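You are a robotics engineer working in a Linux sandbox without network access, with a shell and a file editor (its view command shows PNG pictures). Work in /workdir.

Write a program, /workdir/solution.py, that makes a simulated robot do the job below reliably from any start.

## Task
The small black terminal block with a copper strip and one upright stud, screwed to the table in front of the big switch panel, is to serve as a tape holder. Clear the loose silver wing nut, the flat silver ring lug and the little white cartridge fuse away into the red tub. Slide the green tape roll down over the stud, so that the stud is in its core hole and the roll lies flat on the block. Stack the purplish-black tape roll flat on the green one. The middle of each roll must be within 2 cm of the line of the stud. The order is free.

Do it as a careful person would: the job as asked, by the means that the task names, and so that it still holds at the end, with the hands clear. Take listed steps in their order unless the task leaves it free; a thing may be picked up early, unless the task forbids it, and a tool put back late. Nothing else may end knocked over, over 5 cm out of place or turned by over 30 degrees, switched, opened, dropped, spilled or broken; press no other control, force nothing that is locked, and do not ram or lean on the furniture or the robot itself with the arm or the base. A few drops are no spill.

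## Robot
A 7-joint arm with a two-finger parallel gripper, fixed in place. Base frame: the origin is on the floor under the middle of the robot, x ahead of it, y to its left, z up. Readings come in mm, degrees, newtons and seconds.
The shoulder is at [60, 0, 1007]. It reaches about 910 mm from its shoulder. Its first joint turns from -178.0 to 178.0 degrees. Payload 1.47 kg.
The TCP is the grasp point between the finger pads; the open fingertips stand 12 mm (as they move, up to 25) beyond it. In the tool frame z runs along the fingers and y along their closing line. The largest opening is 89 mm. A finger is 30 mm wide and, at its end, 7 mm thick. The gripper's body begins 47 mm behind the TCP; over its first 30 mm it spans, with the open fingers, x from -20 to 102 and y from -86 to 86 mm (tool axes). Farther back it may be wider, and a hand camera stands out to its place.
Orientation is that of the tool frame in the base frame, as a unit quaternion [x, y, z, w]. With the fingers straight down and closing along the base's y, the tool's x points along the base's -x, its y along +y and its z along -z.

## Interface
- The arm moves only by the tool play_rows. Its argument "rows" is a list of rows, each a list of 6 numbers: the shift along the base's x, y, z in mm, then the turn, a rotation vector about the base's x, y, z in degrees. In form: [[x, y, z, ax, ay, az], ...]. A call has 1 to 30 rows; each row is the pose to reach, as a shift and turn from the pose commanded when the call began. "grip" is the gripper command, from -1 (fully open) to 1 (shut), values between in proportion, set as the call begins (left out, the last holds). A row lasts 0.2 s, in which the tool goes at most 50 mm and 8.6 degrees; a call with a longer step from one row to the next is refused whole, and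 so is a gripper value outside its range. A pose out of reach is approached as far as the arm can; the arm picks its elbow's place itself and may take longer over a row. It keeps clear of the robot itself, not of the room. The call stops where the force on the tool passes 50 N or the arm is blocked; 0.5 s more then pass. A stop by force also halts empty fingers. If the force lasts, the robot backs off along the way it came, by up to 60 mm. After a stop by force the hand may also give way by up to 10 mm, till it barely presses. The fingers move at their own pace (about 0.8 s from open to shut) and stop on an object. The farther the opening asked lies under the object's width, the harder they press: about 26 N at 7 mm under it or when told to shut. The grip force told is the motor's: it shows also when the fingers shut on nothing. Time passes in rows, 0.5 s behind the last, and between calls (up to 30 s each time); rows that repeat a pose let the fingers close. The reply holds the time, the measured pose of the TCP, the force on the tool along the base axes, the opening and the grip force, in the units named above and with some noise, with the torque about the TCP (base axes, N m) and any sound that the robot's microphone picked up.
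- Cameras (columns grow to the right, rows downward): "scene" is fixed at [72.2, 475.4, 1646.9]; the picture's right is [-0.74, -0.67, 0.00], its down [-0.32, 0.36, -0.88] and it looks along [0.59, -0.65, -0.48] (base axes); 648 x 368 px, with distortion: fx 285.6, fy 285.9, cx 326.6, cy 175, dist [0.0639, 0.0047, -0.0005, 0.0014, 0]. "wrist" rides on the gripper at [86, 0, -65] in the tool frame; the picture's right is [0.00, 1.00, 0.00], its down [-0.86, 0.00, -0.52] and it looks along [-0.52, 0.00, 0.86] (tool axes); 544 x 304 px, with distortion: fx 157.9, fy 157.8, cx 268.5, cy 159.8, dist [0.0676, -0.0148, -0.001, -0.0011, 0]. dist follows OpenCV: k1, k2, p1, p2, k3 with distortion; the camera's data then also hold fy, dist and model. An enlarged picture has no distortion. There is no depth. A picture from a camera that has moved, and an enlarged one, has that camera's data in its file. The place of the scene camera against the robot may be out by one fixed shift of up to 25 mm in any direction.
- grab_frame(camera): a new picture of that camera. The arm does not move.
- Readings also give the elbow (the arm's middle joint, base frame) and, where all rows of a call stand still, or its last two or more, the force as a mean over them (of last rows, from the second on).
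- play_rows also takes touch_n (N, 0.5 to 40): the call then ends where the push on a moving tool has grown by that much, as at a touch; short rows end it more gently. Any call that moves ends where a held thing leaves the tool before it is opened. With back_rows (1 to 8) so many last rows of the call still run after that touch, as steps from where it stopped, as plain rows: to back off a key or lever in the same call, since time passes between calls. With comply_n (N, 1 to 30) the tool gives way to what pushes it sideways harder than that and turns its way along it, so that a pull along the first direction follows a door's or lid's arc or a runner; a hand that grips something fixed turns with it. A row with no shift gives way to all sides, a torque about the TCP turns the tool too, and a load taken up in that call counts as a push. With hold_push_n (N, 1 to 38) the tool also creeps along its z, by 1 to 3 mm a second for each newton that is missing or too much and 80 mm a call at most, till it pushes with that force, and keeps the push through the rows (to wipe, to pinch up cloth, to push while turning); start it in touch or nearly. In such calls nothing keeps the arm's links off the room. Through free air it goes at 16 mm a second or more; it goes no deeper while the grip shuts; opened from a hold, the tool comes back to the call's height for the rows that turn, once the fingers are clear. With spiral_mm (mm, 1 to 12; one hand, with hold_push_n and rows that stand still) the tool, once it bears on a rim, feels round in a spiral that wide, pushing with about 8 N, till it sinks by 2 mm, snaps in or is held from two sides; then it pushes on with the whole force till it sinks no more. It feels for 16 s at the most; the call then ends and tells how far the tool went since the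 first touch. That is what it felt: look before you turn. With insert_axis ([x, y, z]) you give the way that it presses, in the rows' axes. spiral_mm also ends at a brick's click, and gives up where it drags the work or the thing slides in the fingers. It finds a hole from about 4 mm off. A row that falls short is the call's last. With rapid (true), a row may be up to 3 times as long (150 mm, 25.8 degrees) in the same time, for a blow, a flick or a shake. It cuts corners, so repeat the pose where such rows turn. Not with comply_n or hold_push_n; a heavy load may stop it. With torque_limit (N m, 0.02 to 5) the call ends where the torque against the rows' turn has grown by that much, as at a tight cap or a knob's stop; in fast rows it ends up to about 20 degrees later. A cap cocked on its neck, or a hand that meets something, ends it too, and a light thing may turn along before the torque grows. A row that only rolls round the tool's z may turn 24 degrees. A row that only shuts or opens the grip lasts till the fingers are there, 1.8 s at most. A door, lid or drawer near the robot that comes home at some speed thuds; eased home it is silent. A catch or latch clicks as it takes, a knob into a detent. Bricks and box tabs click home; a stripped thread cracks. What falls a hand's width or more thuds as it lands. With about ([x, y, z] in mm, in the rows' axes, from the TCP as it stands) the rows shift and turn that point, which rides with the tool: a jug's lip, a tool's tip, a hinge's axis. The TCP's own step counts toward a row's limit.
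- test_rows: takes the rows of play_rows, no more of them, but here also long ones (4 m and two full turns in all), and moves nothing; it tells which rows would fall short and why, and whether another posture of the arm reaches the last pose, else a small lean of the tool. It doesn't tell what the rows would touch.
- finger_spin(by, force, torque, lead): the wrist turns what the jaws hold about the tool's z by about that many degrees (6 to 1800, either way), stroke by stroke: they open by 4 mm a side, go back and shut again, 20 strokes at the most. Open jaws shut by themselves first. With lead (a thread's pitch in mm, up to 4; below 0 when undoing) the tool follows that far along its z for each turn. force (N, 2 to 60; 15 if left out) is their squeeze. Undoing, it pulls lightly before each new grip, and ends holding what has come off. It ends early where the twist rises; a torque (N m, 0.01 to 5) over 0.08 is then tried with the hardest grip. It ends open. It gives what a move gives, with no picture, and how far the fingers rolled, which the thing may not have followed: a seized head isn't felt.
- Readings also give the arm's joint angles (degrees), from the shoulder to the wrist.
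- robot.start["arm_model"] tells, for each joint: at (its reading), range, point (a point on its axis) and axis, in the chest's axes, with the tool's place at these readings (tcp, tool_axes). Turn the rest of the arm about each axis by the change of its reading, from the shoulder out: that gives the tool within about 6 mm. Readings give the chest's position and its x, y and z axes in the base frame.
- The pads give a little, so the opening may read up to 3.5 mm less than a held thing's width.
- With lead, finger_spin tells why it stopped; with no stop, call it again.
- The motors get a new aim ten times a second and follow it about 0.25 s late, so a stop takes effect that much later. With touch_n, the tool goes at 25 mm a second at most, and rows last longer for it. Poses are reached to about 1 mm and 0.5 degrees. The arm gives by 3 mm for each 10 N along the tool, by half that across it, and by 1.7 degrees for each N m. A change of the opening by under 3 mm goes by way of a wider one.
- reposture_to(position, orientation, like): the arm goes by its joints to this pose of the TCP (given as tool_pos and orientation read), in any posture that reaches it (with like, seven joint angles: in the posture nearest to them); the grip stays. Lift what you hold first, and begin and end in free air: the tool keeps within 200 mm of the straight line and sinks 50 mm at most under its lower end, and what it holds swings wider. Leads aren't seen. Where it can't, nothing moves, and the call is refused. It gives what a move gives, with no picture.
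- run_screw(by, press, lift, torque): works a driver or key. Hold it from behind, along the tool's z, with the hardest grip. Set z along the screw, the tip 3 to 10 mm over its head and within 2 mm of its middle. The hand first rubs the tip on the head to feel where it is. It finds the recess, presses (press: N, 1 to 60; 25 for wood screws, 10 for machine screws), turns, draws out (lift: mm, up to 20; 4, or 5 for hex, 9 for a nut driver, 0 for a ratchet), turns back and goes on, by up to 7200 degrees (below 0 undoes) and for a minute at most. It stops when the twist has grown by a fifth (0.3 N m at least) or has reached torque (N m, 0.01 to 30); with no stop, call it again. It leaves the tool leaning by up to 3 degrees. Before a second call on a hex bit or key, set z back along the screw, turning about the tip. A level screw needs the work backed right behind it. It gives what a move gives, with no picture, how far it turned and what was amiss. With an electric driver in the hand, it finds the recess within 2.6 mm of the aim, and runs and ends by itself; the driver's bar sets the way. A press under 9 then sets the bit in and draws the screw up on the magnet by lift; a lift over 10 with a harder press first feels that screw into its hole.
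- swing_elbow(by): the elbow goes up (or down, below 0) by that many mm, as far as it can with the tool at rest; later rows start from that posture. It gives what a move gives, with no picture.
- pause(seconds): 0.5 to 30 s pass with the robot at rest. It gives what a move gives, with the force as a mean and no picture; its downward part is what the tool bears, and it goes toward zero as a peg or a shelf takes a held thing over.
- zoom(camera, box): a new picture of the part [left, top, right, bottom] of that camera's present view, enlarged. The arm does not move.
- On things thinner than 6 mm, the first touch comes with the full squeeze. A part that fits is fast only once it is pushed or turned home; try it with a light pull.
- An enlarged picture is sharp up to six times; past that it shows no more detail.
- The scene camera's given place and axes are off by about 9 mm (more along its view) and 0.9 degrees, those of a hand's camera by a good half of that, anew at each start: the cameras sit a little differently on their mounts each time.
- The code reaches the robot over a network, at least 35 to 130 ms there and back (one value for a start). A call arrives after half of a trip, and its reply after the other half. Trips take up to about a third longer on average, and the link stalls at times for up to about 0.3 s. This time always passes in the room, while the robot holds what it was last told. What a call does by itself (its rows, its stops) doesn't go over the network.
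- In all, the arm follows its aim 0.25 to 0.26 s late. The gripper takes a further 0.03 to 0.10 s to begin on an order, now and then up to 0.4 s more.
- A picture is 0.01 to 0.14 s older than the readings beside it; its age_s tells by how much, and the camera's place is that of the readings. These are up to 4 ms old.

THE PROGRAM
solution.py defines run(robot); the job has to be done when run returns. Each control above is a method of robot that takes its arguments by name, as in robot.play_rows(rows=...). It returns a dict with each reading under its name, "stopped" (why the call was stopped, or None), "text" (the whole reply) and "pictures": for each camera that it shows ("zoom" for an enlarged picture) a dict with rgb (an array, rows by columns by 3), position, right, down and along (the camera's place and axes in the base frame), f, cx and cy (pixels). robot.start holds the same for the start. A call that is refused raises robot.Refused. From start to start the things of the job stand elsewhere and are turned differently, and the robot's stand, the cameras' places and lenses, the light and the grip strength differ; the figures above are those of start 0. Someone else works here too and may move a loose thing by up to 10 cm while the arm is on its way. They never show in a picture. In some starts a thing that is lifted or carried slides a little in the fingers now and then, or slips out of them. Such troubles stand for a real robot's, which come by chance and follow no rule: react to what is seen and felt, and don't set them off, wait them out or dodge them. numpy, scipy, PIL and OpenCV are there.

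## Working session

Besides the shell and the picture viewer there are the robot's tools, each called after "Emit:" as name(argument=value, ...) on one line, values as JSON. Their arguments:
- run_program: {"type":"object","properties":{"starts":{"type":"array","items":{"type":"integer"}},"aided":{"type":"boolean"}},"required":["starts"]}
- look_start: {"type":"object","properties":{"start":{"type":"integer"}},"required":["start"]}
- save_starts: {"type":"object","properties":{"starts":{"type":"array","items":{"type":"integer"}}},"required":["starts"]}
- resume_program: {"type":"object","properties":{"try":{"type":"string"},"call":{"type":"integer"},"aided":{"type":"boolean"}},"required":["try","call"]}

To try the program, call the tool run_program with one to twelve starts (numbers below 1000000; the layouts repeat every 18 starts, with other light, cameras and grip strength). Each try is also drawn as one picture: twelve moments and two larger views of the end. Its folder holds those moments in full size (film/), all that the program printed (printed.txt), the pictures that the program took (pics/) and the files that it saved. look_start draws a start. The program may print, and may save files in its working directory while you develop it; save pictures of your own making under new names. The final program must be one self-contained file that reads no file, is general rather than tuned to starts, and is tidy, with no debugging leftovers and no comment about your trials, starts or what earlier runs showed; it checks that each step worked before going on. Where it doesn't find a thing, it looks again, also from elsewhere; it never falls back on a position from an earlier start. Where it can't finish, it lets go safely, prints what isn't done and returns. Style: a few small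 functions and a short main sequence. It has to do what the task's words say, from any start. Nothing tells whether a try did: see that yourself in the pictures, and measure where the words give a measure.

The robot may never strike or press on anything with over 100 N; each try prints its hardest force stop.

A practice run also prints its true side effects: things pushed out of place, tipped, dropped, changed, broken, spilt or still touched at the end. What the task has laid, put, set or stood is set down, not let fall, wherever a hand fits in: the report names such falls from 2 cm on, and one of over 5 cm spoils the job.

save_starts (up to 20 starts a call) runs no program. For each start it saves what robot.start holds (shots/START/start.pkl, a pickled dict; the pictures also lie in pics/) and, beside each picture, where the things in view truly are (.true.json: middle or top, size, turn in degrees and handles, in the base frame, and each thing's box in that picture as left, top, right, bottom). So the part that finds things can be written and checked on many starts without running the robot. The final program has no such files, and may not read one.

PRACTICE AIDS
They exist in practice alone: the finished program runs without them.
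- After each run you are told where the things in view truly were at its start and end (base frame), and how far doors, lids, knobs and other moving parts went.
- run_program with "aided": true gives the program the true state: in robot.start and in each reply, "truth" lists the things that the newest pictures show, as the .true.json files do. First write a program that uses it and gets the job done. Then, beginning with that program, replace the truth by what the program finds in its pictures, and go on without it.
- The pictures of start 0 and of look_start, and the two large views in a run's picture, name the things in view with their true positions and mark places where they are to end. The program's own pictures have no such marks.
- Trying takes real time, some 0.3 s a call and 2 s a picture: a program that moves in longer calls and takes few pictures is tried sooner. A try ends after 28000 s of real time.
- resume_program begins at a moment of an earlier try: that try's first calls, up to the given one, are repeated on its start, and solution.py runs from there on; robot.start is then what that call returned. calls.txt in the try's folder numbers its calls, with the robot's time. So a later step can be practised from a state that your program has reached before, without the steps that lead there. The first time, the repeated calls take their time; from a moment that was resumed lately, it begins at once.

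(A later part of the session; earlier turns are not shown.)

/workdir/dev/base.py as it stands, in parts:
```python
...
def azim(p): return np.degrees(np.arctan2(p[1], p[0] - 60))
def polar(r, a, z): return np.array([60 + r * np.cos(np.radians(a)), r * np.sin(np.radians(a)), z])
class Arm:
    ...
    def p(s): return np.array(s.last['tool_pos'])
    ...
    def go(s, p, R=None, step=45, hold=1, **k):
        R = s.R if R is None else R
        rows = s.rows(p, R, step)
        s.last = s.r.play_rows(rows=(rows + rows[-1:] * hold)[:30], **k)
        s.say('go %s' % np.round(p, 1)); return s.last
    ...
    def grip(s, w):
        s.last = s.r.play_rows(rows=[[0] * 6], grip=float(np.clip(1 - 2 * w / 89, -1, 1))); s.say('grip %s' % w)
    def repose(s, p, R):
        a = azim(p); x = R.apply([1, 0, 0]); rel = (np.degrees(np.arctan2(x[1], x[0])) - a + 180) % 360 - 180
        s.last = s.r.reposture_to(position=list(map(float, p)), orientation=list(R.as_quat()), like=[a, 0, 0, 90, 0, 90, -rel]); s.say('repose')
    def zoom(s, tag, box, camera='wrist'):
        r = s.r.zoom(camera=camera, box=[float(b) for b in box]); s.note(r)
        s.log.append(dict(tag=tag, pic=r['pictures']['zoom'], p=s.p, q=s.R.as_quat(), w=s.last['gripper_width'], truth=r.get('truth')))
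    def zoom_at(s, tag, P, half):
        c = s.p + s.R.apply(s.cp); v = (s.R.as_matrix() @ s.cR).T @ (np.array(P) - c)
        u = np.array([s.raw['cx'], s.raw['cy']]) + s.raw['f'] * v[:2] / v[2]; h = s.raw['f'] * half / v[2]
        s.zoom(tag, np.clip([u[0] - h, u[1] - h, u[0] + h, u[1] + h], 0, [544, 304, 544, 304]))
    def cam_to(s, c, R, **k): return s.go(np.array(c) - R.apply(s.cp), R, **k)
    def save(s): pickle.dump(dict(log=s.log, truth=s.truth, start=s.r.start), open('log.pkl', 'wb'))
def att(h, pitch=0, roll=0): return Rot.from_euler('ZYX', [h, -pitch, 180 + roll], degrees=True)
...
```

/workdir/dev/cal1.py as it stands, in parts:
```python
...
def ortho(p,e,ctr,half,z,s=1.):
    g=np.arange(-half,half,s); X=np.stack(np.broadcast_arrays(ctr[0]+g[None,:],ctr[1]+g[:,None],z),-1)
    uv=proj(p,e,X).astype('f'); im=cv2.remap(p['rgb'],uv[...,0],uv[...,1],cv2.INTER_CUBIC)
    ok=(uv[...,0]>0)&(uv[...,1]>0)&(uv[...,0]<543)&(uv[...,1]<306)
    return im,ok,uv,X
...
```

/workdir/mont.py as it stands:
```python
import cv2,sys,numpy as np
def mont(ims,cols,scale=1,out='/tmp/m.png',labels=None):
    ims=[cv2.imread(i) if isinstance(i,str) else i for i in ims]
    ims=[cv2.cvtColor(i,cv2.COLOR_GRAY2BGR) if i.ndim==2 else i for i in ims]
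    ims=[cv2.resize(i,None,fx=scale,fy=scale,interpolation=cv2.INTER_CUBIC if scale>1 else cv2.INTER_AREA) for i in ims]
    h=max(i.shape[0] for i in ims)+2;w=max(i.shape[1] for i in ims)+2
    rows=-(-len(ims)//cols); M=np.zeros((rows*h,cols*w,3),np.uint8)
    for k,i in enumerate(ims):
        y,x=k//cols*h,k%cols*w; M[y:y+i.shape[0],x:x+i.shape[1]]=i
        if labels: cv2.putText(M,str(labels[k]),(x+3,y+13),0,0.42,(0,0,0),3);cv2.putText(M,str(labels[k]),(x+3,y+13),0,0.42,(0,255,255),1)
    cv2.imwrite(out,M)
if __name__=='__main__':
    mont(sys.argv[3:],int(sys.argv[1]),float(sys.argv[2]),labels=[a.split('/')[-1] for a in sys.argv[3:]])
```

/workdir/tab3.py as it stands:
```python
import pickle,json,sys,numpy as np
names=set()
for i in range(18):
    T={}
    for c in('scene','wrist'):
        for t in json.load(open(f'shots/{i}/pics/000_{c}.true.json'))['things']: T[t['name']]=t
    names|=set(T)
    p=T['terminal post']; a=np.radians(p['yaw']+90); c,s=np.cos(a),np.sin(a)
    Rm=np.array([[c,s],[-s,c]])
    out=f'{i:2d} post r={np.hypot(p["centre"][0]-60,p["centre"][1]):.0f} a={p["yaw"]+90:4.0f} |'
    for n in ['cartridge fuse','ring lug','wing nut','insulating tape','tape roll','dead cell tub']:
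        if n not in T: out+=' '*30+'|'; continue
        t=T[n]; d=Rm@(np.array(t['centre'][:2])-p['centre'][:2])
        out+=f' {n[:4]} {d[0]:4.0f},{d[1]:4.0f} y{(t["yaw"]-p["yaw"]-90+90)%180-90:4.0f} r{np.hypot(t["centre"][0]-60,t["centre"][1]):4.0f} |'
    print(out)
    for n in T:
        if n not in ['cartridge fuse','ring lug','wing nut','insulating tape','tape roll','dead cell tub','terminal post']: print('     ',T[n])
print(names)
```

View /workdir/start0/pics/000_scene.png

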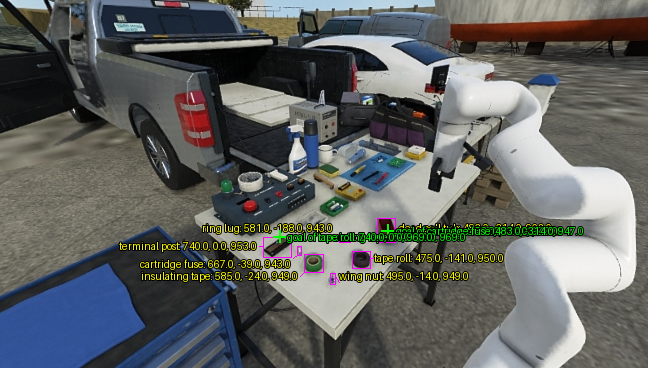

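```bash
cd /workdir; python3 tab3.py | head -80; cat > dev/v3.py <<'E'
from cal1 import *
ims=[];lab=[]
for f in sorted(glob.glob('/workdir/runs/007*/log.pkl'))[:12]:
    D=pickle.load(open(f,'rb'))
    for n in ['wing nut','ring lug','cartridge fuse','dead cell tub']:
        l=[l for l in D['log'] if l['tag']==n]
        if not l: continue
        l=l[0];T=np.array(D['truth'][n]['centre'])
        h=35 if n!='dead cell tub' else 70
        im=ortho(l['pic'],np.zeros(6),T,h,T[2],h/70)[0]; ims.append(im[...,::-1].copy()); lab.append(f.split('/')[-2][9:])
mont(ims,8,1,labels=lab)
E
cd dev; python3 v3.py
```

```text
 0 post r=680 a=   0 | cart  -73, -39 y -35 r 608 | ring -159,-188 y  60 r 554 | wing -245, -14 y -66 r 435 | insu -155, -24 y -33 r 526 | tape -265,-141 y -77 r 438 | dead -257,-314 y  42 r 527 |
 1 post r=682 a=   0 | cart   16, -82 y -27 r 697 | ring -124,-130 y -46 r 562 | wing -227, -62 y  -8 r 453 | insu -162, -18 y -90 r 519 | tape -285,-215 y -14 r 428 | dead -299,-325 y -20 r 470 |
 2 post r=614 a=  45 | cart   71,  57 y -15 r 697 | ring -231,-247 y  74 r 382 | wing   82,-170 y  66 r 680 | insu -131, -12 y -88 r 484 | tape -277,  38 y  39 r 368 | dead -254,-390 y  35 r 423 |
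 3 post r=630 a=   0 | cart   35,  55 y  73 r 667 | ring -288, -52 y  75 r 346 | wing -284,-347 y -33 r 490 | insu -141, -16 y  89 r 489 | tape -208,-139 y  15 r 444 | dead -303,-457 y  31 r 562 |
 4 post r=676 a=  45 | cart   16, -88 y -29 r 672 | ring   84,-117 y  -7 r 736 | wing -132,-151 y -53 r 517 | insu -118, -28 y  50 r 555 | tape -252,  24 y -54 r 451 | dead -268,-513 y  67 r 497 |
 5 post r=630 a=   0 | cart  -40, -91 y -84 r 597 | ring -210,-197 y -42 r 464 | wing -176,-412 y -23 r 613 | insu -146, -16 y  23 r 484 | tape -279,  19 y -53 r 352 | dead -281,-270 y   1 r 441 |
 6 post r=732 a=   0 |                              | ring  -91, -42 y -37 r 646 | wing -277,-363 y -27 r 613 | insu -170, -30 y -90 r 566 | tape -103,-217 y  81 r 681 | dead -218,-218 y  -4 r 578 |
 7 post r=732 a=   0 | cart  -44, -79 y -54 r 698 | ring -271,  -9 y -34 r 463 | wing -165,-321 y -24 r 676 | insu -123, -28 y -21 r 612 | tape -290, -91 y -85 r 462 | dead -250,-198 y -41 r 540 |
 8 post r=680 a=   0 | cart  -94, -36 y -18 r 587 | ring -317,-270 y -72 r 452 | wing -278,-415 y -34 r 578 | insu -169, -41 y -66 r 513 | tape -270,-108 y -61 r 424 | dead -302,-493 y  85 r 621 |
 9 post r=682 a=   0 | cart  -85,-139 y  26 r 602 | ring -303,-295 y  -5 r 450 | wing -229,-250 y  31 r 493 | insu -133, -12 y -23 r 548 | tape -209,-155 y  88 r 483 | dead -205,-545 y  20 r 686 |
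      {'name': 'machine screw', 'centre': [724.0, -146.0, 948.0], 'size': [28.0, 9.0, 9.0], 'yaw': -92.0, 'tilt': 2, 'foot_top_z': [943.0, 953.0]}
      {'name': 'AA cell', 'centre': [717.0, -270.0, 951.0], 'size': [50.0, 14.0, 14.0], 'yaw': -90.0, 'tilt': 0, 'foot_top_z': [944.0, 958.0], 'box': [226, 229, 243, 232]}
      {'name': 'screw tray', 'centre': [740.0, -130.0, 951.0], 'size': [110.0, 80.0, 22.0], 'yaw': -90.0, 'tilt': 0, 'foot_top_z': [940.0, 962.0], 'box': [262, 222, 299, 245]}
10 post r=649 a=  45 | cart  -75, -45 y -72 r 573 | ring -334,-220 y -42 r 360 | wing  -90,-110 y  83 r 562 | insu -186, -40 y -57 r 462 | tape -136,-321 y   0 r 583 | dead -286,-470 y  13 r 560 |
11 post r=730 a=   0 |                              | ring -309,-184 y  -3 r 459 | wing -290,-352 y -78 r 563 | insu -157, -16 y -31 r 573 | tape -229,-208 y  -9 r 542 | dead -181,-379 y  13 r 667 |
12 post r=630 a=   0 |                              | ring -260, -58 y -37 r 375 | wing -328, -99 y  26 r 318 | insu -174, -47 y -12 r 458 | tape -227,-164 y  80 r 435 | dead -148,-504 y -30 r 697 |
13 post r=630 a=   0 | cart   59,  13 y -21 r 689 | ring -312,-267 y  -7 r 415 | wing -198,-454 y  16 r 627 | insu -170, -30 y -90 r 461 | tape -116,-141 y  -7 r 533 | dead -120,-257 y  11 r 571 |
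14 post r=614 a=  45 | cart   90, -62 y  -9 r 692 | ring  -64,  46 y  75 r 565 | wing -265,-339 y  65 r 386 | insu -175, -45 y   4 r 434 | tape -331,  17 y -89 r 310 | dead -150,-158 y  30 r 448 |
15 post r=630 a=   0 | cart   22, -81 y  69 r 657 | ring -269,  -6 y  14 r 361 | wing -290,-408 y  -9 r 531 | insu -148, -11 y -35 r 482 | tape -169,-340 y  41 r 573 | dead -255,-523 y  63 r 644 |
16 post r=630 a=   0 | cart   42, -31 y -43 r 673 | ring  -94,-366 y  85 r 649 | wing -154,-101 y  76 r 487 | insu -141, -13 y  -4 r 489 | tape -192,-225 y  52 r 492 | dead -278,-423 y  13 r 550 |
17 post r=647 a= -45 | cart  -84,  39 y -54 r 565 | ring   84,-112 y  13 r 739 | wing  -77, -60 y -18 r 572 | insu -170, -43 y  45 r 478 | tape -322,-265 y  88 r 415 | dead  -97,-323 y  -5 r 634 |
{'dead cell tub', 'tape roll', 'cartridge fuse', 'screw tray', 'terminal post', 'machine screw', 'wing nut', 'insulating tape', 'AA cell', 'ring lug'}
```

View /tmp/m.png

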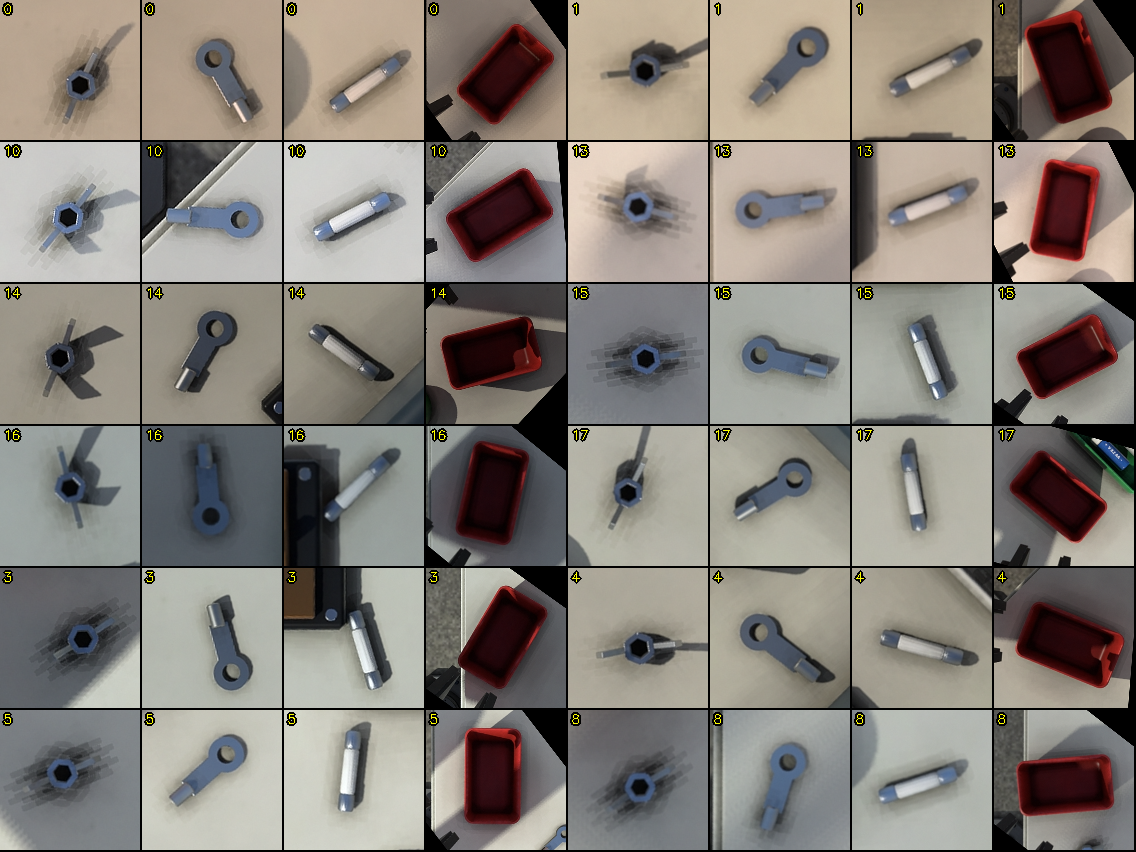

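```bash
cd /workdir/dev; cat > v4.py <<'E'
from cal1 import *
D=pickle.load(open('/workdir/runs/007_start1/log.pkl','rb'))
ims=[l['pic']['rgb'][...,::-1].copy() for l in D['log'] if l['tag'] in('far',)]
print(D['truth']['terminal post'])
for l in D['log']:
    if l['tag']=='far': print(l['pic']['position'],l['pic']['along'])
mont(ims,2,1.2)
am=D['start']['arm_model']; print(am)
E
python3 v4.py
```

```text
{'name': 'terminal post', 'centre': [740.0, 50.0, 953.0], 'size': [90.0, 50.0, 26.0], 'yaw': -90.0, 'tilt': 0, 'foot_top_z': [940.0, 966.0]}
[ 585.8  240.4 1299.5] [-0.02 -0.01 -1.  ]
[ 637.9   -5.7 1297.3] [-0.02  0.   -1.  ]
[ 581.  -250.6 1303.5] [-0.02  0.01 -1.  ]
[ 427.2 -445.2 1299.9] [-0.01  0.01 -1.  ]
{'at': [98.97, -37.55, -45.11, 80.45, -31.4, 123.67, -138.19], 'range': [[-175.0, 175.0], [-116.0, 118.0], [-175.0, 175.0], [-3.0, 181.0], [-175.0, 175.0], [-95.0, 178.0], [-175.0, 175.0]], 'point': [[60.0, 0.0, 0.0], [60.0, 0.0, 0.0], [87.8, -176.4, 232.3], [120.0, -141.6, 254.9], [331.7, -6.3, 500.3], [331.7, -6.3, 500.3], [388.6, 44.3, 403.4]], 'axis': [[0.0, 0.0, 1.0], [-0.9878, -0.1559, 0.0], [0.095, -0.602, 0.7928], [-0.7847, 0.4447, 0.4317], [0.6198, 0.5542, 0.5557], [-0.6657, 0.7462, -0.0017], [0.0022, -0.0003, -1.0]], 'slides': [False, False, False, False, False, False, False], 'tcp': [388.9, 44.2, 253.6], 'tool_axes': [[-1.0, 0.0013, -0.0022], [0.0013, 1.0, -0.0003], [0.0022, -0.0003, -1.0]]}
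```

View /tmp/m.png

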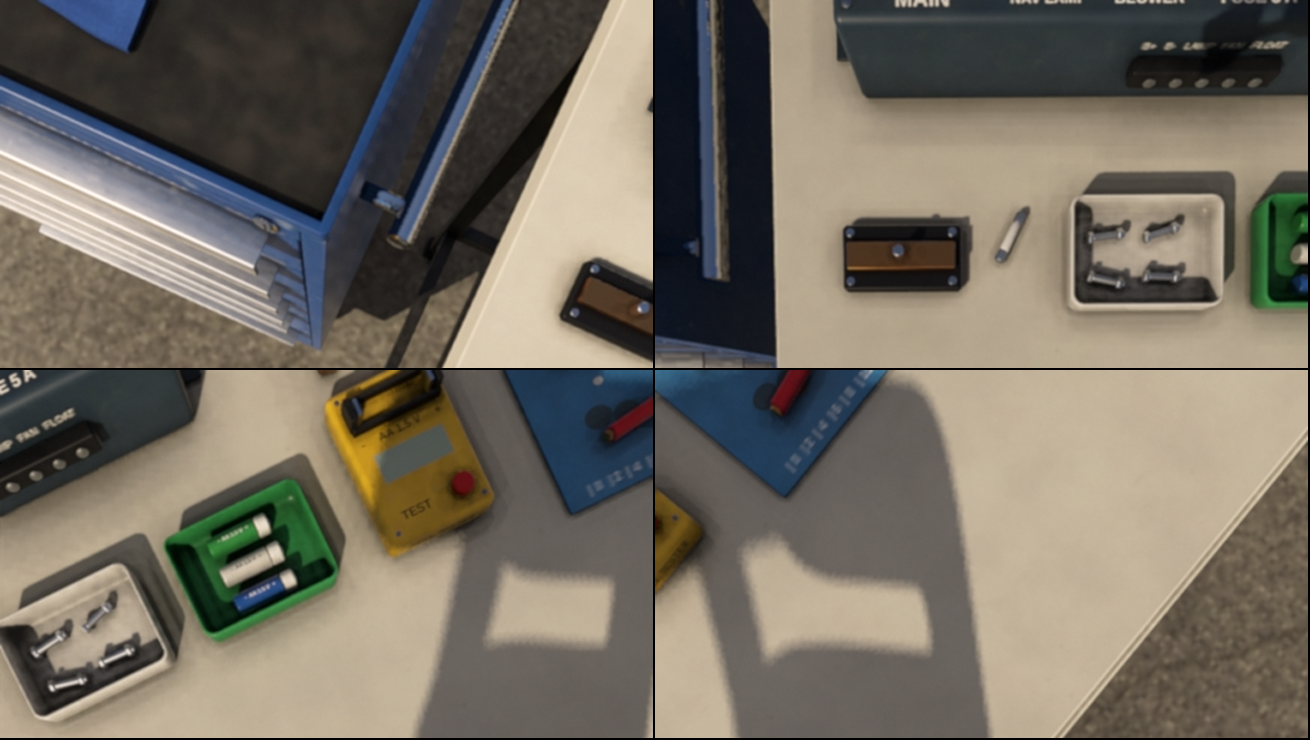

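```bash
cd /workdir/dev; python3 - <<'E'
import pickle,numpy as np
for s in range(18):
    D=pickle.load(open(f'/workdir/shots/{s}/start.pkl','rb')); print(s,D['chest position'],D['tool_pos'],D['arm_model']['point'][0])
E
cat > e3.py <<'E'
VERBOSE=True
def wrap(a): return (a+180)%360-180
def run(robot):
    a = Arm(robot)
    P = np.array(a.truth['terminal post']['centre']); az0=azim(P)-20
    R = att(az0, 25); a.repose(polar(500, az0, 1300) - R.apply(a.cp), R)
    a.zoom('far',[0,0,544,304])
    T=dict(a.truth); tub=T['dead cell tub']; C=np.array(tub['centre'][:2])
    for n,shift,pitch,w,place in [('ring lug',12,0,21,-8),('cartridge fuse',0,20,18,12),('wing nut',25,0,15,0)]:
        t=T[n]; c=np.array(t['centre'][:2]); y=t['yaw']; u=np.array([np.cos(np.radians(y)),np.sin(np.radians(y))])
        flip=abs(wrap(y-azim(c)))>90; h=y+180*flip
        R=att(h,pitch); bite=np.array([-min(11,.7*pitch),0,25.1])
        g=np.r_[c+shift*u,940]; p=g-R.apply(bite)
        low=min((p+R.apply([sx*15,0,25.1]))[2] for sx in(-1,1)); p[2]+=940-low
        print('---',n,t)
        a.go(p+[0,0,80],R,grip=1-2*w/89); a.go(p+[0,0,6],R,step=5,touch_n=3,hold=0); a.go(p+[0,0,-4],R,step=1,touch_n=3,hold=0)
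        print('touch at',a.p-p, a.last['text'])
        a.go(a.p+[0,0,1.5]); print('grip at',a.p-p); a.zoom_at('pre',g,60)
        a.grip(0); a.go(a.p+[0,0,65],step=15); a.zoom_at('held',a.p+R.apply([0,0,25]),60)
        off=R.inv().apply(np.r_[c,940]-p)
        hh=tub['yaw']+90; hh+=180*(abs(wrap(hh-azim(C)))>90); R2=att(hh,pitch/2)
        q=np.r_[C,950]-R2.apply([off[0]/2,0,25.1])+R2.apply([place*.5,0,0])
        a.go(q+[0,0,55],R2); a.zoom_at('over',np.r_[C,970],80)
        a.go(q,R2,step=5,touch_n=3); print('in at',a.p-q)
        a.grip(a.last['gripper_width']+7); a.zoom_at('in',np.r_[C,970],80)
        a.go(a.p+[0,0,70],step=15)
        a.cam_to(np.r_[C,1140],att(azim(C),20),grip=-1); a.zoom_at('tub',np.r_[C,960],60)
    a.save()
E
cat base.py e3.py > ../solution.py
```

```text
0 [0.2, 0.1, 1007.1] [317.5, -288.9, 1248.7] [60.0, 0.0, 0.0]
1 [-0.1, -0.2, 1007.0] [388.8, 43.9, 1260.6] [60.0, 0.0, 0.0]
2 [0.0, -0.1, 1007.1] [87.5, 308.2, 1291.9] [60.0, 0.0, 0.0]
3 [0.2, 0.0, 1007.0] [320.0, 21.2, 1243.4] [60.0, 0.0, 0.0]
4 [-0.3, 0.0, 1006.9] [42.5, 317.6, 1269.6] [60.0, 0.0, 0.0]
5 [0.1, 0.0, 1007.1] [316.5, -51.4, 1218.0] [60.0, 0.0, 0.0]
6 [-0.1, 0.1, 1007.0] [238.5, -310.5, 1253.2] [60.0, 0.0, 0.0]
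7 [0.1, -0.0, 1006.9] [375.4, 111.9, 1198.7] [60.0, 0.0, 0.0]
8 [-0.0, -0.0, 1007.0] [311.8, -72.9, 1240.5] [60.0, 0.0, 0.0]
9 [-0.0, -0.1, 1007.1] [371.6, -163.8, 1197.6] [60.0, 0.0, 0.0]
10 [0.1, 0.1, 1007.0] [320.2, 11.2, 1284.4] [60.0, 0.0, 0.0]
11 [0.1, 0.1, 1007.0] [393.8, -243.2, 1211.6] [60.0, 0.0, 0.0]
12 [-0.2, -0.1, 1006.8] [412.3, 234.2, 1176.0] [60.0, 0.0, 0.0]
13 [0.4, 0.0, 1007.0] [310.6, -285.6, 1228.9] [60.0, 0.0, 0.0]
14 [-0.1, 0.0, 1007.0] [126.3, 374.4, 1233.3] [60.0, 0.0, 0.0]
15 [0.2, 0.1, 1007.1] [307.4, -91.7, 1264.2] [60.0, 0.0, 0.0]
16 [0.2, -0.0, 1006.9] [320.2, -16.6, 1291.1] [60.0, 0.0, 0.0]
17 [-0.1, 0.0, 1007.1] [319.7, -226.3, 1255.6] [60.0, 0.0, 0.0]
```

Emit:
run_program(starts=[0], aided=true)

```text
start 0: the program ran to its end; ended at 75 s after 50 calls; force stops 0; side effects: none; picture: runs/008_start0/film.png
truly, at the start (base frame, mm): wing nut middle [495.0, -14.0, 949.0], turned 114.0 degrees; dead cell tub middle [483.0, -314.0, 962.0], turned 42.0 degrees; ring lug middle [581.0, -188.0, 943.0], turned 60.0 degrees; cartridge fuse middle [667.0, -39.0, 943.0], turned -35.0 degrees; insulating tape middle [585.0, -24.0, 949.0], turned -33.0 degrees; terminal post middle [740.0, 0.0, 953.0], turned -90.0 degrees; tape roll middle [475.0, -141.0, 950.0], turned -77.0 degrees
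truly, at the end (base frame, mm): wing nut middle [492.0, -12.0, 949.0], turned 111.0 degrees; dead cell tub middle [483.0, -314.0, 962.0], turned 42.0 degrees; ring lug middle [583.0, -190.0, 943.0], turned 60.0 degrees; cartridge fuse middle [489.0, -311.0, 947.0], turned -48.0 degrees; insulating tape middle [585.0, -24.0, 949.0], turned -33.0 degrees; terminal post middle [740.0, 0.0, 953.0], turned -90.0 degrees; tape roll middle [475.0, -141.0, 950.0], turned -77.0 degrees; AA cell middle [717.0, -320.0, 951.0], turned -90.0 degrees; machine screw middle [724.0, -196.0, 948.0], turned -92.0 degrees; AA cell middle [740.0, -320.0, 951.0], turned -90.0 degrees; cell tray middle [740.0, -320.0, 951.0], turned -90.0 degrees; machine screw middle [722.0, -154.0, 948.0], turned -102.0 degrees; screw tray middle [740.0, -180.0, 951.0], turned -90.0 degrees; AA cell middle [763.0, -320.0, 951.0], turned -90.0 degrees; cell tester middle [760.0, -460.0, 958.0], turned -90.0 degrees
truly, parts that move: blower switch turns from -15 (shut) to 15 (open) degrees: -15 at the start, -15 to -15 on the way, -15 at the end; nav lamp switch turns from -15 (shut) to 15 (open) degrees: -15 at the start, -15 to -15 on the way, -15 at the end; main switch turns from 0 (shut) to 90 (open) degrees: 0 at the start, 0 to 0 on the way, 0 at the end
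]  []
go [ 437.1 -279.6 1050. ] [438.2, -277.7, 1050.5] [-19.6, -17.6, -14.9, 127.2, -6.5, 49.8, 5.4] w 88.8 0.0 F [0.5, -0.1, 0.3]  []
--- wing nut {'name': 'wing nut', 'centre': [495.0, -14.0, 949.0], 'size': [42.0, 16.0, 18.0], 'yaw': 114.0, 'tilt': 0, 'foot_top_z': [940.0, 958.0]}
go [ 484.8    8.8 1045.1] [485.2, 9.3, 1045.2] [-10.7, -10.5, 10.8, 115.0, 2.2, 75.5, 65.3] w 15.0 0.0 F [0.0, -1.2, -0.2]  []
go [484.8   8.8 971.1] [484.6, 8.5, 969.5] [-10.4, -8.6, 11.1, 125.8, 1.7, 62.7, 65.7] w 15.0 0.1 F [0.4, -0.1, 0.1]  []
go [484.8   8.8 961.1] [484.4, 8.2, 965.3] [-10.4, -8.4, 11.1, 126.3, 1.7, 62.0, 65.8] w 15.0 0.0 F [-0.7, -0.1, 0.1] stopped in row 7: the force on the tool changed by as much as was asked; the commanded pos []
touch at [-0.43158392 -0.63863644  0.2       ] t: 60.4
tool_pos: [484.4, 8.2, 965.3]
orientation: [0.839, -0.545, 0.0, 0.001]
force: [-0.7, -0.1, 0.1]
torque: [0.01, 0.01, 0.0]
gripper_width: 15.0
grip_force: 0.0
joint angles: [-10.4, -8.4, 11.1, 126.3, 1.7, 62.0, 65.8]
elbow: [69.1, 9.8, 1302.9]
joints allow a turn about the tool's z of: [110.0, -240.0]
chest position: [0.2, 0.1, 1007.1]
chest axes: [[1.0, 0.0, 0.0], [0.0, 1.0, 0.0], [0.0, 0.0, 1.0]]
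stopped in row 7: the force on the tool changed by as much as was asked; the commanded pose now lies on the row's line, as far along as the tool got
go [484.4   8.2 966.8] [484.0, 8.1, 966.3] [-10.5, -8.8, 11.0, 126.5, 2.1, 61.8, 65.4] w 15.0 0.2 F [0.2, 0.1, 0.2]  []
grip at [-0.83158392 -0.73863644  1.2       ]
grip 0 [484.0, 8.1, 966.3] [-10.5, -8.8, 11.0, 126.5, 2.1, 61.8, 65.4] w 2.6 22.9 F [0.0, 0.0, 0.6]  []
go [ 484.     8.1 1031.3] [484.3, 8.5, 1033.1] [-10.4, -11.0, 10.5, 117.7, 2.3, 72.8, 65.2] w 0.0 20.7 F [-0.6, 1.0, 0.9] stopped in row 6: the held thing left the tool; the commanded pose is now the measured one []
go [ 474.6 -304.7 1030.1] [474.6, -304.8, 1028.9] [-25.9, 7.1, -11.2, 98.4, 1.6, 74.6, 10.8] w 0.0 20.7 F [0.1, 0.1, 0.3]  []
go [ 474.6 -304.7  975.1] [474.6, -304.5, 975.0] [-25.7, 8.4, -11.2, 105.5, 1.4, 66.2, 10.5] w 0.0 20.8 F [-0.4, -0.1, 0.0]  []
in at [-0.03586742  0.21068968 -0.1       ]
grip 7.0 [474.7, -304.3, 975.1] [-25.7, 8.4, -11.2, 105.5, 1.4, 66.3, 10.5] w 8.2 0.1 F [0.1, 0.5, 0.4]  []
go [ 474.7 -304.3 1045.1] [473.5, -303.5, 1046.8] [-25.5, 6.8, -11.4, 95.9, 1.0, 77.5, 10.7] w 8.2 0.1 F [0.1, -0.3, 0.1]  []
go [ 437.1 -279.6 1050. ] [437.7, -279.9, 1048.8] [-24.6, -16.9, -10.7, 127.1, -4.5, 49.6, 3.4] w 88.8 0.0 F [-0.1, -0.6, 0.0]  []
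```

```bash
cd /workdir; grep -v "^[a-z_ ]*: " runs/008_start0/printed.txt | cut -c1-260 | head -60; cd dev; cat > sh.py <<'E'
import sys,pickle;sys.path.insert(0,'/workdir')
from mont import mont
D=pickle.load(open(sys.argv[1]+'/log.pkl','rb'));L=D['log'][1:]
mont([l['pic']['rgb'][...,::-1].copy() for l in L],5,.6,labels=[l['tag'] for l in L])
E
python3 sh.py ../runs/008_start0
```

```text
repose [483.6, -153.6, 1205.0] [-19.1, -21.6, -0.6, 108.1, -0.4, 68.7, 0.5] w 89.0 0.0 F [0.1, -0.1, -0.5]  []
--- ring lug {'name': 'ring lug', 'centre': [581.0, -188.0, 943.0], 'size': [45.0, 18.0, 6.0], 'yaw': 60.0, 'tilt': 0, 'foot_top_z': [940.0, 946.0]}
go [ 587.  -177.6 1045.1] [585.9, -176.8, 1045.4] [-13.5, 15.5, -6.2, 84.6, 1.8, 80.1, -79.7] w 21.3 0.0 F [0.3, 0.2, 0.2]  []
go [ 587.  -177.6  971.1] [588.1, -178.4, 971.1] [-13.5, 16.9, -6.0, 94.9, 2.0, 68.4, -79.9] w 21.3 0.1 F [-0.1, -0.3, -0.1]  []
go [ 587.  -177.6  961.1] [587.6, -178.5, 965.3] [-13.6, 16.9, -5.9, 95.8, 1.9, 67.5, -80.4] w 21.3 0.1 F [-0.1, -0.3, 0.5] stopped in row 11: the force on the tool changed by as much as was asked; the commanded po []
touch at [ 0.6        -0.89230485  0.2       ] t: 12.9
joints allow a turn about the tool's z of: [290.0, -100.0]
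stopped in row 11: the force on the tool changed by as much as was asked; the commanded pose now lies on the row's line, as far along as the tool got
go [ 587.6 -178.5  966.8] [587.3, -178.3, 966.4] [-13.6, 16.8, -5.9, 95.7, 2.0, 67.6, -80.4] w 21.3 0.1 F [-0.1, -0.2, 0.0]  []
grip at [ 0.3        -0.69230485  1.3       ]
grip 0 [587.9, -178.5, 970.5] [-13.6, 16.6, -5.9, 95.4, 1.9, 67.9, -80.4] w 0.1 20.0 F [-0.8, -0.6, 1.3] stopped in row 1: the held thing left the tool; the commanded pose is now the measured one []
go [ 587.9 -178.5 1035.5] [588.8, -178.1, 1034.0] [-13.8, 15.9, -5.9, 86.0, 1.7, 78.0, -80.1] w 0.1 19.5 F [-0.4, -0.3, 0.3]  []
go [ 484.3 -315.5 1030.1] [483.8, -316.2, 1031.9] [-17.2, 10.2, -21.5, 94.6, 3.7, 75.6, 8.8] w 0.1 19.7 F [-0.8, 1.0, 0.4]  []
go [ 484.3 -315.5  975.1] [483.7, -315.3, 974.3] [-17.3, 11.8, -21.2, 102.0, 4.5, 67.3, 8.2] w 0.1 19.4 F [-0.1, -0.3, 0.1]  []
in at [-0.63826121  0.18628965 -0.8       ]
grip 7.1 [483.8, -315.4, 974.4] [-17.3, 11.8, -21.2, 102.0, 4.5, 67.3, 8.2] w 7.9 0.0 F [0.8, 0.1, -0.7]  []
go [ 483.8 -315.4 1044.4] [483.9, -314.8, 1044.3] [-17.4, 10.5, -21.4, 92.1, 3.8, 78.3, 8.8] w 7.9 0.0 F [0.3, -0.5, -0.1]  []
go [ 437.1 -279.6 1050. ] [437.9, -279.4, 1049.9] [-15.4, -17.6, -19.0, 126.9, -8.1, 50.1, 5.8] w 88.7 0.1 F [0.1, 0.1, -1.0]  []
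--- cartridge fuse {'name': 'cartridge fuse', 'centre': [667.0, -39.0, 943.0], 'size': [40.0, 7.0, 7.0], 'yaw': -35.0, 'tilt': 0, 'foot_top_z': [940.0, 947.0]}
go [ 668.4  -40.  1048.7] [667.5, -41.1, 1047.5] [-0.9, 12.3, 0.8, 94.3, -13.6, 57.1, 40.5] w 18.2 0.2 F [0.3, 0.3, -0.4]  []
go [668.4 -40.  974.7] [667.5, -39.1, 976.5] [-0.7, 14.9, 0.2, 102.2, -15.3, 47.4, 43.4] w 18.2 0.1 F [-0.3, 0.3, -0.6]  []
go [668.4 -40.  964.7] [669.0, -39.9, 968.9] [-0.7, 15.6, 0.1, 102.5, -15.4, 46.4, 43.5] w 18.2 0.0 F [-0.2, -0.6, 1.0] stopped in row 11: the force on the tool changed by as much as was asked; the commanded po []
touch at [0.5649167  0.10485615 0.18341307] t: 37.7
joints allow a turn about the tool's z of: [140.0, -230.0]
stopped in row 11: the force on the tool changed by as much as was asked; the commanded pose now lies on the row's line, as far along as the tool got
go [669.  -39.9 970.4] [668.9, -40.0, 969.9] [-0.7, 15.5, 0.1, 102.5, -15.5, 46.5, 43.5] w 18.2 0.1 F [0.2, -0.4, 0.3]  []
grip at [0.4649167  0.00485615 1.18341307]
grip 0 [668.9, -40.1, 970.0] [-0.7, 15.5, 0.1, 102.5, -15.5, 46.5, 43.5] w 5.8 25.4 F [-0.2, 0.9, 0.2]  []
go [ 668.9  -40.1 1035. ] [668.3, -39.9, 1034.1] [-0.6, 13.0, 0.4, 95.2, -13.7, 56.0, 40.9] w 5.8 25.5 F [-0.1, -0.1, -0.3]  []
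go [ 487.8 -319.3 1031.8] [487.3, -319.8, 1033.7] [-20.5, 2.9, -15.9, 105.5, -1.5, 61.8, 12.4] w 5.8 25.5 F [-0.7, 0.1, -0.7]  []
go [ 487.8 -319.3  976.8] [489.4, -320.0, 976.5] [-20.5, 5.2, -15.9, 112.3, -0.8, 52.7, 12.2] w 5.8 25.4 F [-0.2, -0.5, 0.3]  []
in at [ 1.58418596 -0.65149666 -0.2562546 ]
grip 12.8 [489.3, -319.9, 976.4] [-20.5, 5.2, -15.9, 112.3, -0.8, 52.7, 12.2] w 12.7 0.0 F [0.0, -1.1, -0.3]  []
go [ 489.3 -319.9 1046.4] [488.5, -320.6, 1046.3] [-20.4, 2.9, -16.0, 103.4, -1.4, 63.8, 12.2] w 12.7 0.1 F [0.8, -0.1, -0.6]  []
go [ 437.1 -279.6 1050. ] [438.2, -277.7, 1050.5] [-19.6, -17.6, -14.9, 127.2, -6.5, 49.8, 5.4] w 88.8 0.0 F [0.5, -0.1, 0.3]  []
--- wing nut {'name': 'wing nut', 'centre': [495.0, -14.0, 949.0], 'size': [42.0, 16.0, 18.0], 'yaw': 114.0, 'tilt': 0, 'foot_top_z': [940.0, 958.0]}
go [ 484.8    8.8 1045.1] [485.2, 9.3, 1045.2] [-10.7, -10.5, 10.8, 115.0, 2.2, 75.5, 65.3] w 15.0 0.0 F [0.0, -1.2, -0.2]  []
go [484.8   8.8 971.1] [484.6, 8.5, 969.5] [-10.4, -8.6, 11.1, 125.8, 1.7, 62.7, 65.7] w 15.0 0.1 F [0.4, -0.1, 0.1]  []
go [484.8   8.8 961.1] [484.4, 8.2, 965.3] [-10.4, -8.4, 11.1, 126.3, 1.7, 62.0, 65.8] w 15.0 0.0 F [-0.7, -0.1, 0.1] stopped in row 7: the force on the tool changed by as much as was asked; the commanded pos []
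touch at [-0.43158392 -0.63863644  0.2       ] t: 60.4
joints allow a turn about the tool's z of: [110.0, -240.0]
stopped in row 7: the force on the tool changed by as much as was asked; the commanded pose now lies on the row's line, as far along as the tool got
go [484.4   8.2 966.8] [484.0, 8.1, 966.3] [-10.5, -8.8, 11.0, 126.5, 2.1, 61.8, 65.4] w 15.0 0.2 F [0.2, 0.1, 0.2]  []
grip at [-0.83158392 -0.73863644  1.2       ]
grip 0 [484.0, 8.1, 966.3] [-10.5, -8.8, 11.0, 126.5, 2.1, 61.8, 65.4] w 2.6 22.9 F [0.0, 0.0, 0.6]  []
go [ 484.     8.1 1031.3] [484.3, 8.5, 1033.1] [-10.4, -11.0, 10.5, 117.7, 2.3, 72.8, 65.2] w 0.0 20.7 F [-0.6, 1.0, 0.9] stopped in row 6: the held thing left the tool; the commanded pose is now the measured one []
go [ 474.6 -304.7 1030.1] [474.6, -304.8, 1028.9] [-25.9, 7.1, -11.2, 98.4, 1.6, 74.6, 10.8] w 0.0 20.7 F [0.1, 0.1, 0.3]  []
go [ 474.6 -304.7  975.1] [474.6, -304.5, 975.0] [-25.7, 8.4, -11.2, 105.5, 1.4, 66.2, 10.5] w 0.0 20.8 F [-0.4, -0.1, 0.0]  []
in at [-0.03586742  0.21068968 -0.1       ]
grip 7.0 [474.7, -304.3, 975.1] [-25.7, 8.4, -11.2, 105.5, 1.4, 66.3, 10.5] w 8.2 0.1 F [0.1, 0.5, 0.4]  []
go [ 474.7 -304.3 1045.1] [473.5, -303.5, 1046.8] [-25.5, 6.8, -11.4, 95.9, 1.0, 77.5, 10.7] w 8.2 0.1 F [0.1, -0.3, 0.1]  []
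go [ 437.1 -279.6 1050. ] [437.7, -279.9, 1048.8] [-24.6, -16.9, -10.7, 127.1, -4.5, 49.6, 3.4] w 88.8 0.0 F [-0.1, -0.6, 0.0]  []
```

View /tmp/m.png

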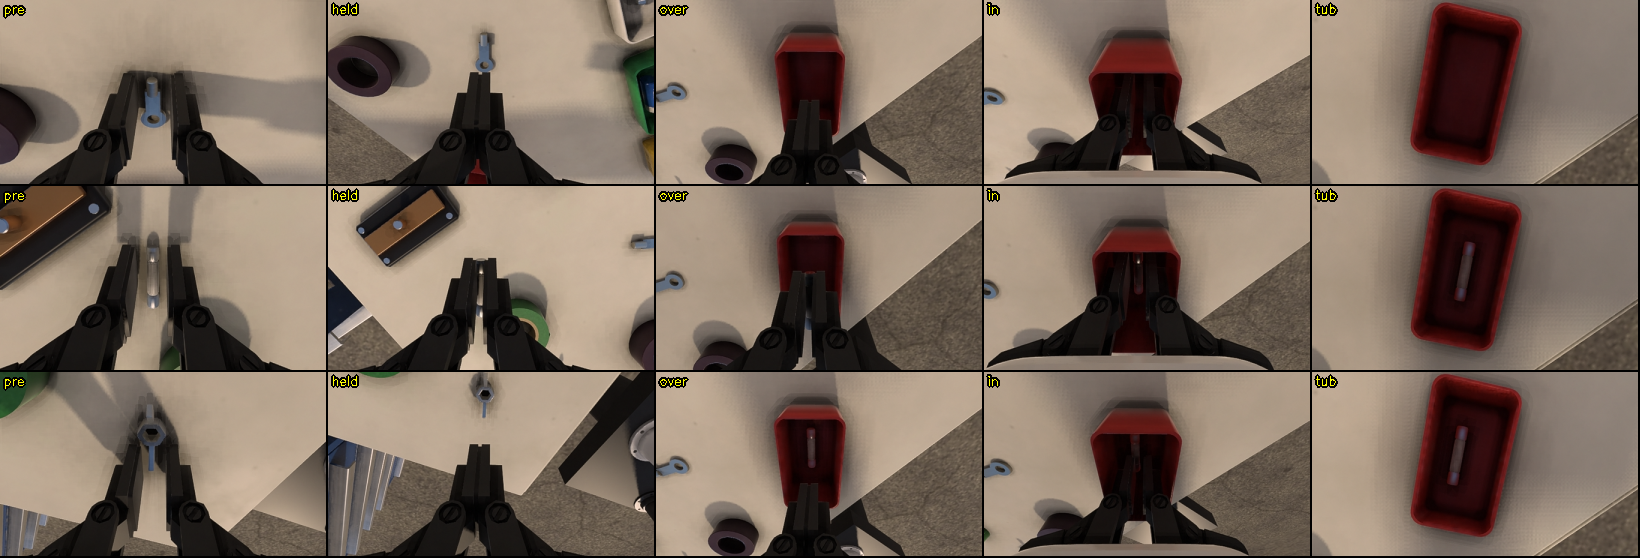

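```bash
cd /workdir/dev; cat > e4.py <<'E'
VERBOSE=False
def wrap(a): return (a+180)%360-180
def trial(a,n,shift,pitch,w,rise,shut=0,push=0):
    c=np.array(a.truth[n]['centre'][:2]); a.cam_to(np.r_[c,1140],att(azim(c),20)); a.zoom_at('look',np.r_[c,945],60)
    t=a.truth[n]; c=np.array(t['centre'][:2]); y=t['yaw']; u=np.array([np.cos(np.radians(y)),np.sin(np.radians(y))])
    flip=abs(wrap(y-azim(c)))>90; h=y+180*flip
    R=att(h,pitch); bite=np.array([-np.clip(.7*pitch,-11,11),0,25.1])
    g=np.r_[c+shift*u,940]; p=g-R.apply(bite)
    low=min((p+R.apply([sx*15,0,25.1]))[2] for sx in(-1,1)); p[2]+=940-low
    a.go(p+[0,0,40],R,grip=1-2*w/89); a.go(p+[0,0,6],R,step=5,hold=0); a.go(p+[0,0,-4],R,step=1,touch_n=3,hold=0)
    z0=a.p[2]
    if rise: a.go(a.p+[0,0,rise])
    z1=a.p[2]
    if push: a.last=a.r.play_rows(rows=[[0]*6]*5,grip=1-2*shut/89,hold_push_n=push)
    else: a.grip(shut)
    z2=a.p[2]; w2=a.last['gripper_width']; f2=a.last['grip_force']; s2=a.last['stopped']; q=a.p
    a.go(a.p+[0,0,30],step=10); a.go(a.p+[40,0,30]); a.go(a.p+[-40,0,-30]);w3=a.last['gripper_width']
    a.zoom_at('%s %s %s %s'%(shift,pitch,rise,push),a.p+R.apply([0,0,25]),50)
    print('>>>',n,'shift',shift,'pitch',pitch,'rise',rise,'shut',shut,'push',push,'| z',round(z0-p[2],1),round(z1-z0,1),round(z2-z1,1),'w',w2,f2,w3,bool(s2),t['centre'],t['yaw'],a.truth[n]['centre'],a.truth[n]['yaw'],a.truth[n]['tilt'])
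    a.go(q+[0,0,1],step=5,touch_n=3); a.grip(w); a.go(a.p+[0,0,50])
def run(robot):
    a = Arm(robot)
    P = np.array(a.truth['terminal post']['centre']); az0=azim(P)-20
    R = att(az0, 25); a.repose(polar(500, az0, 1300) - R.apply(a.cp), R)
    a.zoom('far',[0,0,544,304])
    for args in [(12,0,21,0),(12,0,21,1.5),(12,0,21,0,0,5),(12,0,21,0,5),(-13,0,30,0),(-13,0,30,1.5),(28,0,20,0),(12,20,21,0),(-13,20,30,0),(17,20,21,0)]: trial(a,'ring lug',*args)
    for args in [(25,0,15,1.5),(23,0,15,1.5),(23,0,15,0),(0,0,28,1.5),(0,20,28,1.5)]: trial(a,'wing nut',*args)
    a.save()
E
cat base.py e4.py > ../solution.py; sed -i 's/L=D\[.log.\]\[1:\]/L=[l for l in D["log"][1:] if l["tag"]!="look"]/' sh.py
```

```text
(no output)
```

Emit:
run_program(starts=[0], aided=true)

```text
start 0: the program ran to its end; ended at 302 s after 203 calls; force stops 0; side effects: none; picture: runs/009_start0/film.png
truly, at the start (base frame, mm): wing nut middle [495.0, -14.0, 949.0], turned 114.0 degrees; dead cell tub middle [483.0, -314.0, 962.0], turned 42.0 degrees; ring lug middle [581.0, -188.0, 943.0], turned 60.0 degrees; cartridge fuse middle [667.0, -39.0, 943.0], turned -35.0 degrees; insulating tape middle [585.0, -24.0, 949.0], turned -33.0 degrees; terminal post middle [740.0, 0.0, 953.0], turned -90.0 degrees; tape roll middle [475.0, -141.0, 950.0], turned -77.0 degrees
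truly, at the end (base frame, mm): wing nut middle [492.0, -18.0, 949.0], turned 116.0 degrees; dead cell tub middle [483.0, -314.0, 962.0], turned 42.0 degrees; cartridge fuse middle [667.0, -39.0, 943.0], turned -35.0 degrees; insulating tape middle [585.0, -24.0, 949.0], turned -33.0 degrees; terminal post middle [740.0, 0.0, 953.0], turned -90.0 degrees; tape roll middle [475.0, -141.0, 950.0], turned -77.0 degrees; screw tray middle [740.0, -180.0, 951.0], turned -90.0 degrees; cell tray middle [740.0, -320.0, 951.0], turned -90.0 degrees; nav lamp switch middle [909.0, -100.0, 1020.0], turned to -15.0 degrees (shut -15.0, open 15.0); main switch middle [920.0, -25.0, 1028.0], turned to 0.0 degrees (shut 0.0, open 90.0); blower switch middle [909.0, -160.0, 1020.0], turned to -15.0 degrees (shut -15.0, open 15.0)
truly, parts that move: blower switch turns from -15 (shut) to 15 (open) degrees: -15 at the start, -15 to -15 on the way, -15 at the end; nav lamp switch turns from -15 (shut) to 15 (open) degrees: -15 at the start, -15 to -15 on the way, -15 at the end; main switch turns from 0 (shut) to 90 (open) degrees: 0 at the start, 0 to 0 on the way, 0 at the end
978.4] [-19.2, 17.4, -8.8, 96.0, 24.9, 63.6, -85.4] w 0.1 20.3 F [0.6, 0.1, -0.6] stopped in row 3: the held thing left the tool; the commanded pose is now the measured one []
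>>> ring lug shift -13 pitch 20 rise 0 shut 0 push 0 | z -0.1 0.0 2.2 w 0.1 20.3 0.1 False [617.0, -193.0, 943.0] 47.0 [620.0, -193.0, 943.0] 46.0 0
go [ 639.5 -185.1  964.7] [640.3, -185.0, 969.1] [-19.1, 22.2, -6.0, 90.7, 23.9, 63.0, -82.8] w 21.2 0.5 F [-0.2, -0.2, 0.5] stopped in row 10: the force on the tool changed by as much as was asked; the commanded po []
>>> ring lug shift 17 pitch 20 rise 0 shut 0 push 0 | z 0.4 0.0 -0.1 w 6.0 24.7 6.0 False [627.0, -199.0, 943.0] 48.0 [625.0, -200.0, 973.0] 47.0 0
go [484.8   8.8 961.1] [484.5, 8.7, 965.3] [-29.4, -9.3, 29.0, 126.0, 5.4, 62.4, 62.7] w 14.8 0.1 F [-0.8, -0.5, 0.9] stopped in row 8: the force on the tool changed by as much as was asked; the commanded pos []
>>> wing nut shift 25 pitch 0 rise 1.5 shut 0 push 0 | z 0.2 1.1 -0.1 w 2.6 22.8 2.6 False [495.0, -14.0, 949.0] 114.0 [497.0, -13.0, 980.0] 114.0 0
go [483.6   6.  961.1] [482.3, 6.3, 965.3] [-28.5, -9.9, 27.8, 126.6, 5.4, 62.3, 62.4] w 14.6 0.0 F [-0.4, 0.5, 1.2] stopped in row 9: the force on the tool changed by as much as was asked; the commanded pos []
>>> wing nut shift 23 pitch 0 rise 1.5 shut 0 push 0 | z 0.2 2.0 0.0 w 2.8 22.8 2.8 False [493.0, -15.0, 949.0] 114.0 [493.0, -15.0, 979.0] 114.0 0
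go [482.6   6.  961.1] [482.3, 5.7, 965.3] [-28.1, -9.7, 27.4, 126.4, 5.2, 62.5, 62.5] w 15.0 0.1 F [-0.7, -0.1, 0.5] stopped in row 7: the force on the tool changed by as much as was asked; the commanded pos []
>>> wing nut shift 23 pitch 0 rise 0 shut 0 push 0 | z 0.2 0.0 0.0 w 2.8 22.7 2.8 False [492.0, -15.0, 949.0] 114.0 [493.0, -15.0, 979.0] 114.0 1
go [491.  -15.  961.1] [491.2, -14.8, 965.0] [-27.9, -7.9, 24.9, 125.1, 3.7, 61.8, 61.0] w 27.8 0.2 F [0.0, -0.3, -0.8] stopped in row 9: the force on the tool changed by as much as was asked; the commanded pos []
>>> wing nut shift 0 pitch 0 rise 1.5 shut 0 push 0 | z -0.1 1.3 0.0 w 16.5 25.4 16.5 False [491.0, -15.0, 949.0] 114.0 [491.0, -14.0, 980.0] 114.0 0
go [492.8 -18.6 964.7] [492.1, -17.5, 968.8] [-38.5, -16.5, 41.7, 133.3, -9.5, 51.5, 71.9] w 28.4 0.0 F [-0.3, -1.1, 0.8] stopped in row 9: the force on the tool changed by as much as was asked; the commanded pos []
>>> wing nut shift 0 pitch 20 rise 1.5 shut 0 push 0 | z 0.1 0.9 0.0 w 16.6 26.1 16.6 False [492.0, -17.0, 949.0] 116.0 [492.0, -16.0, 980.0] 116.0 0
```

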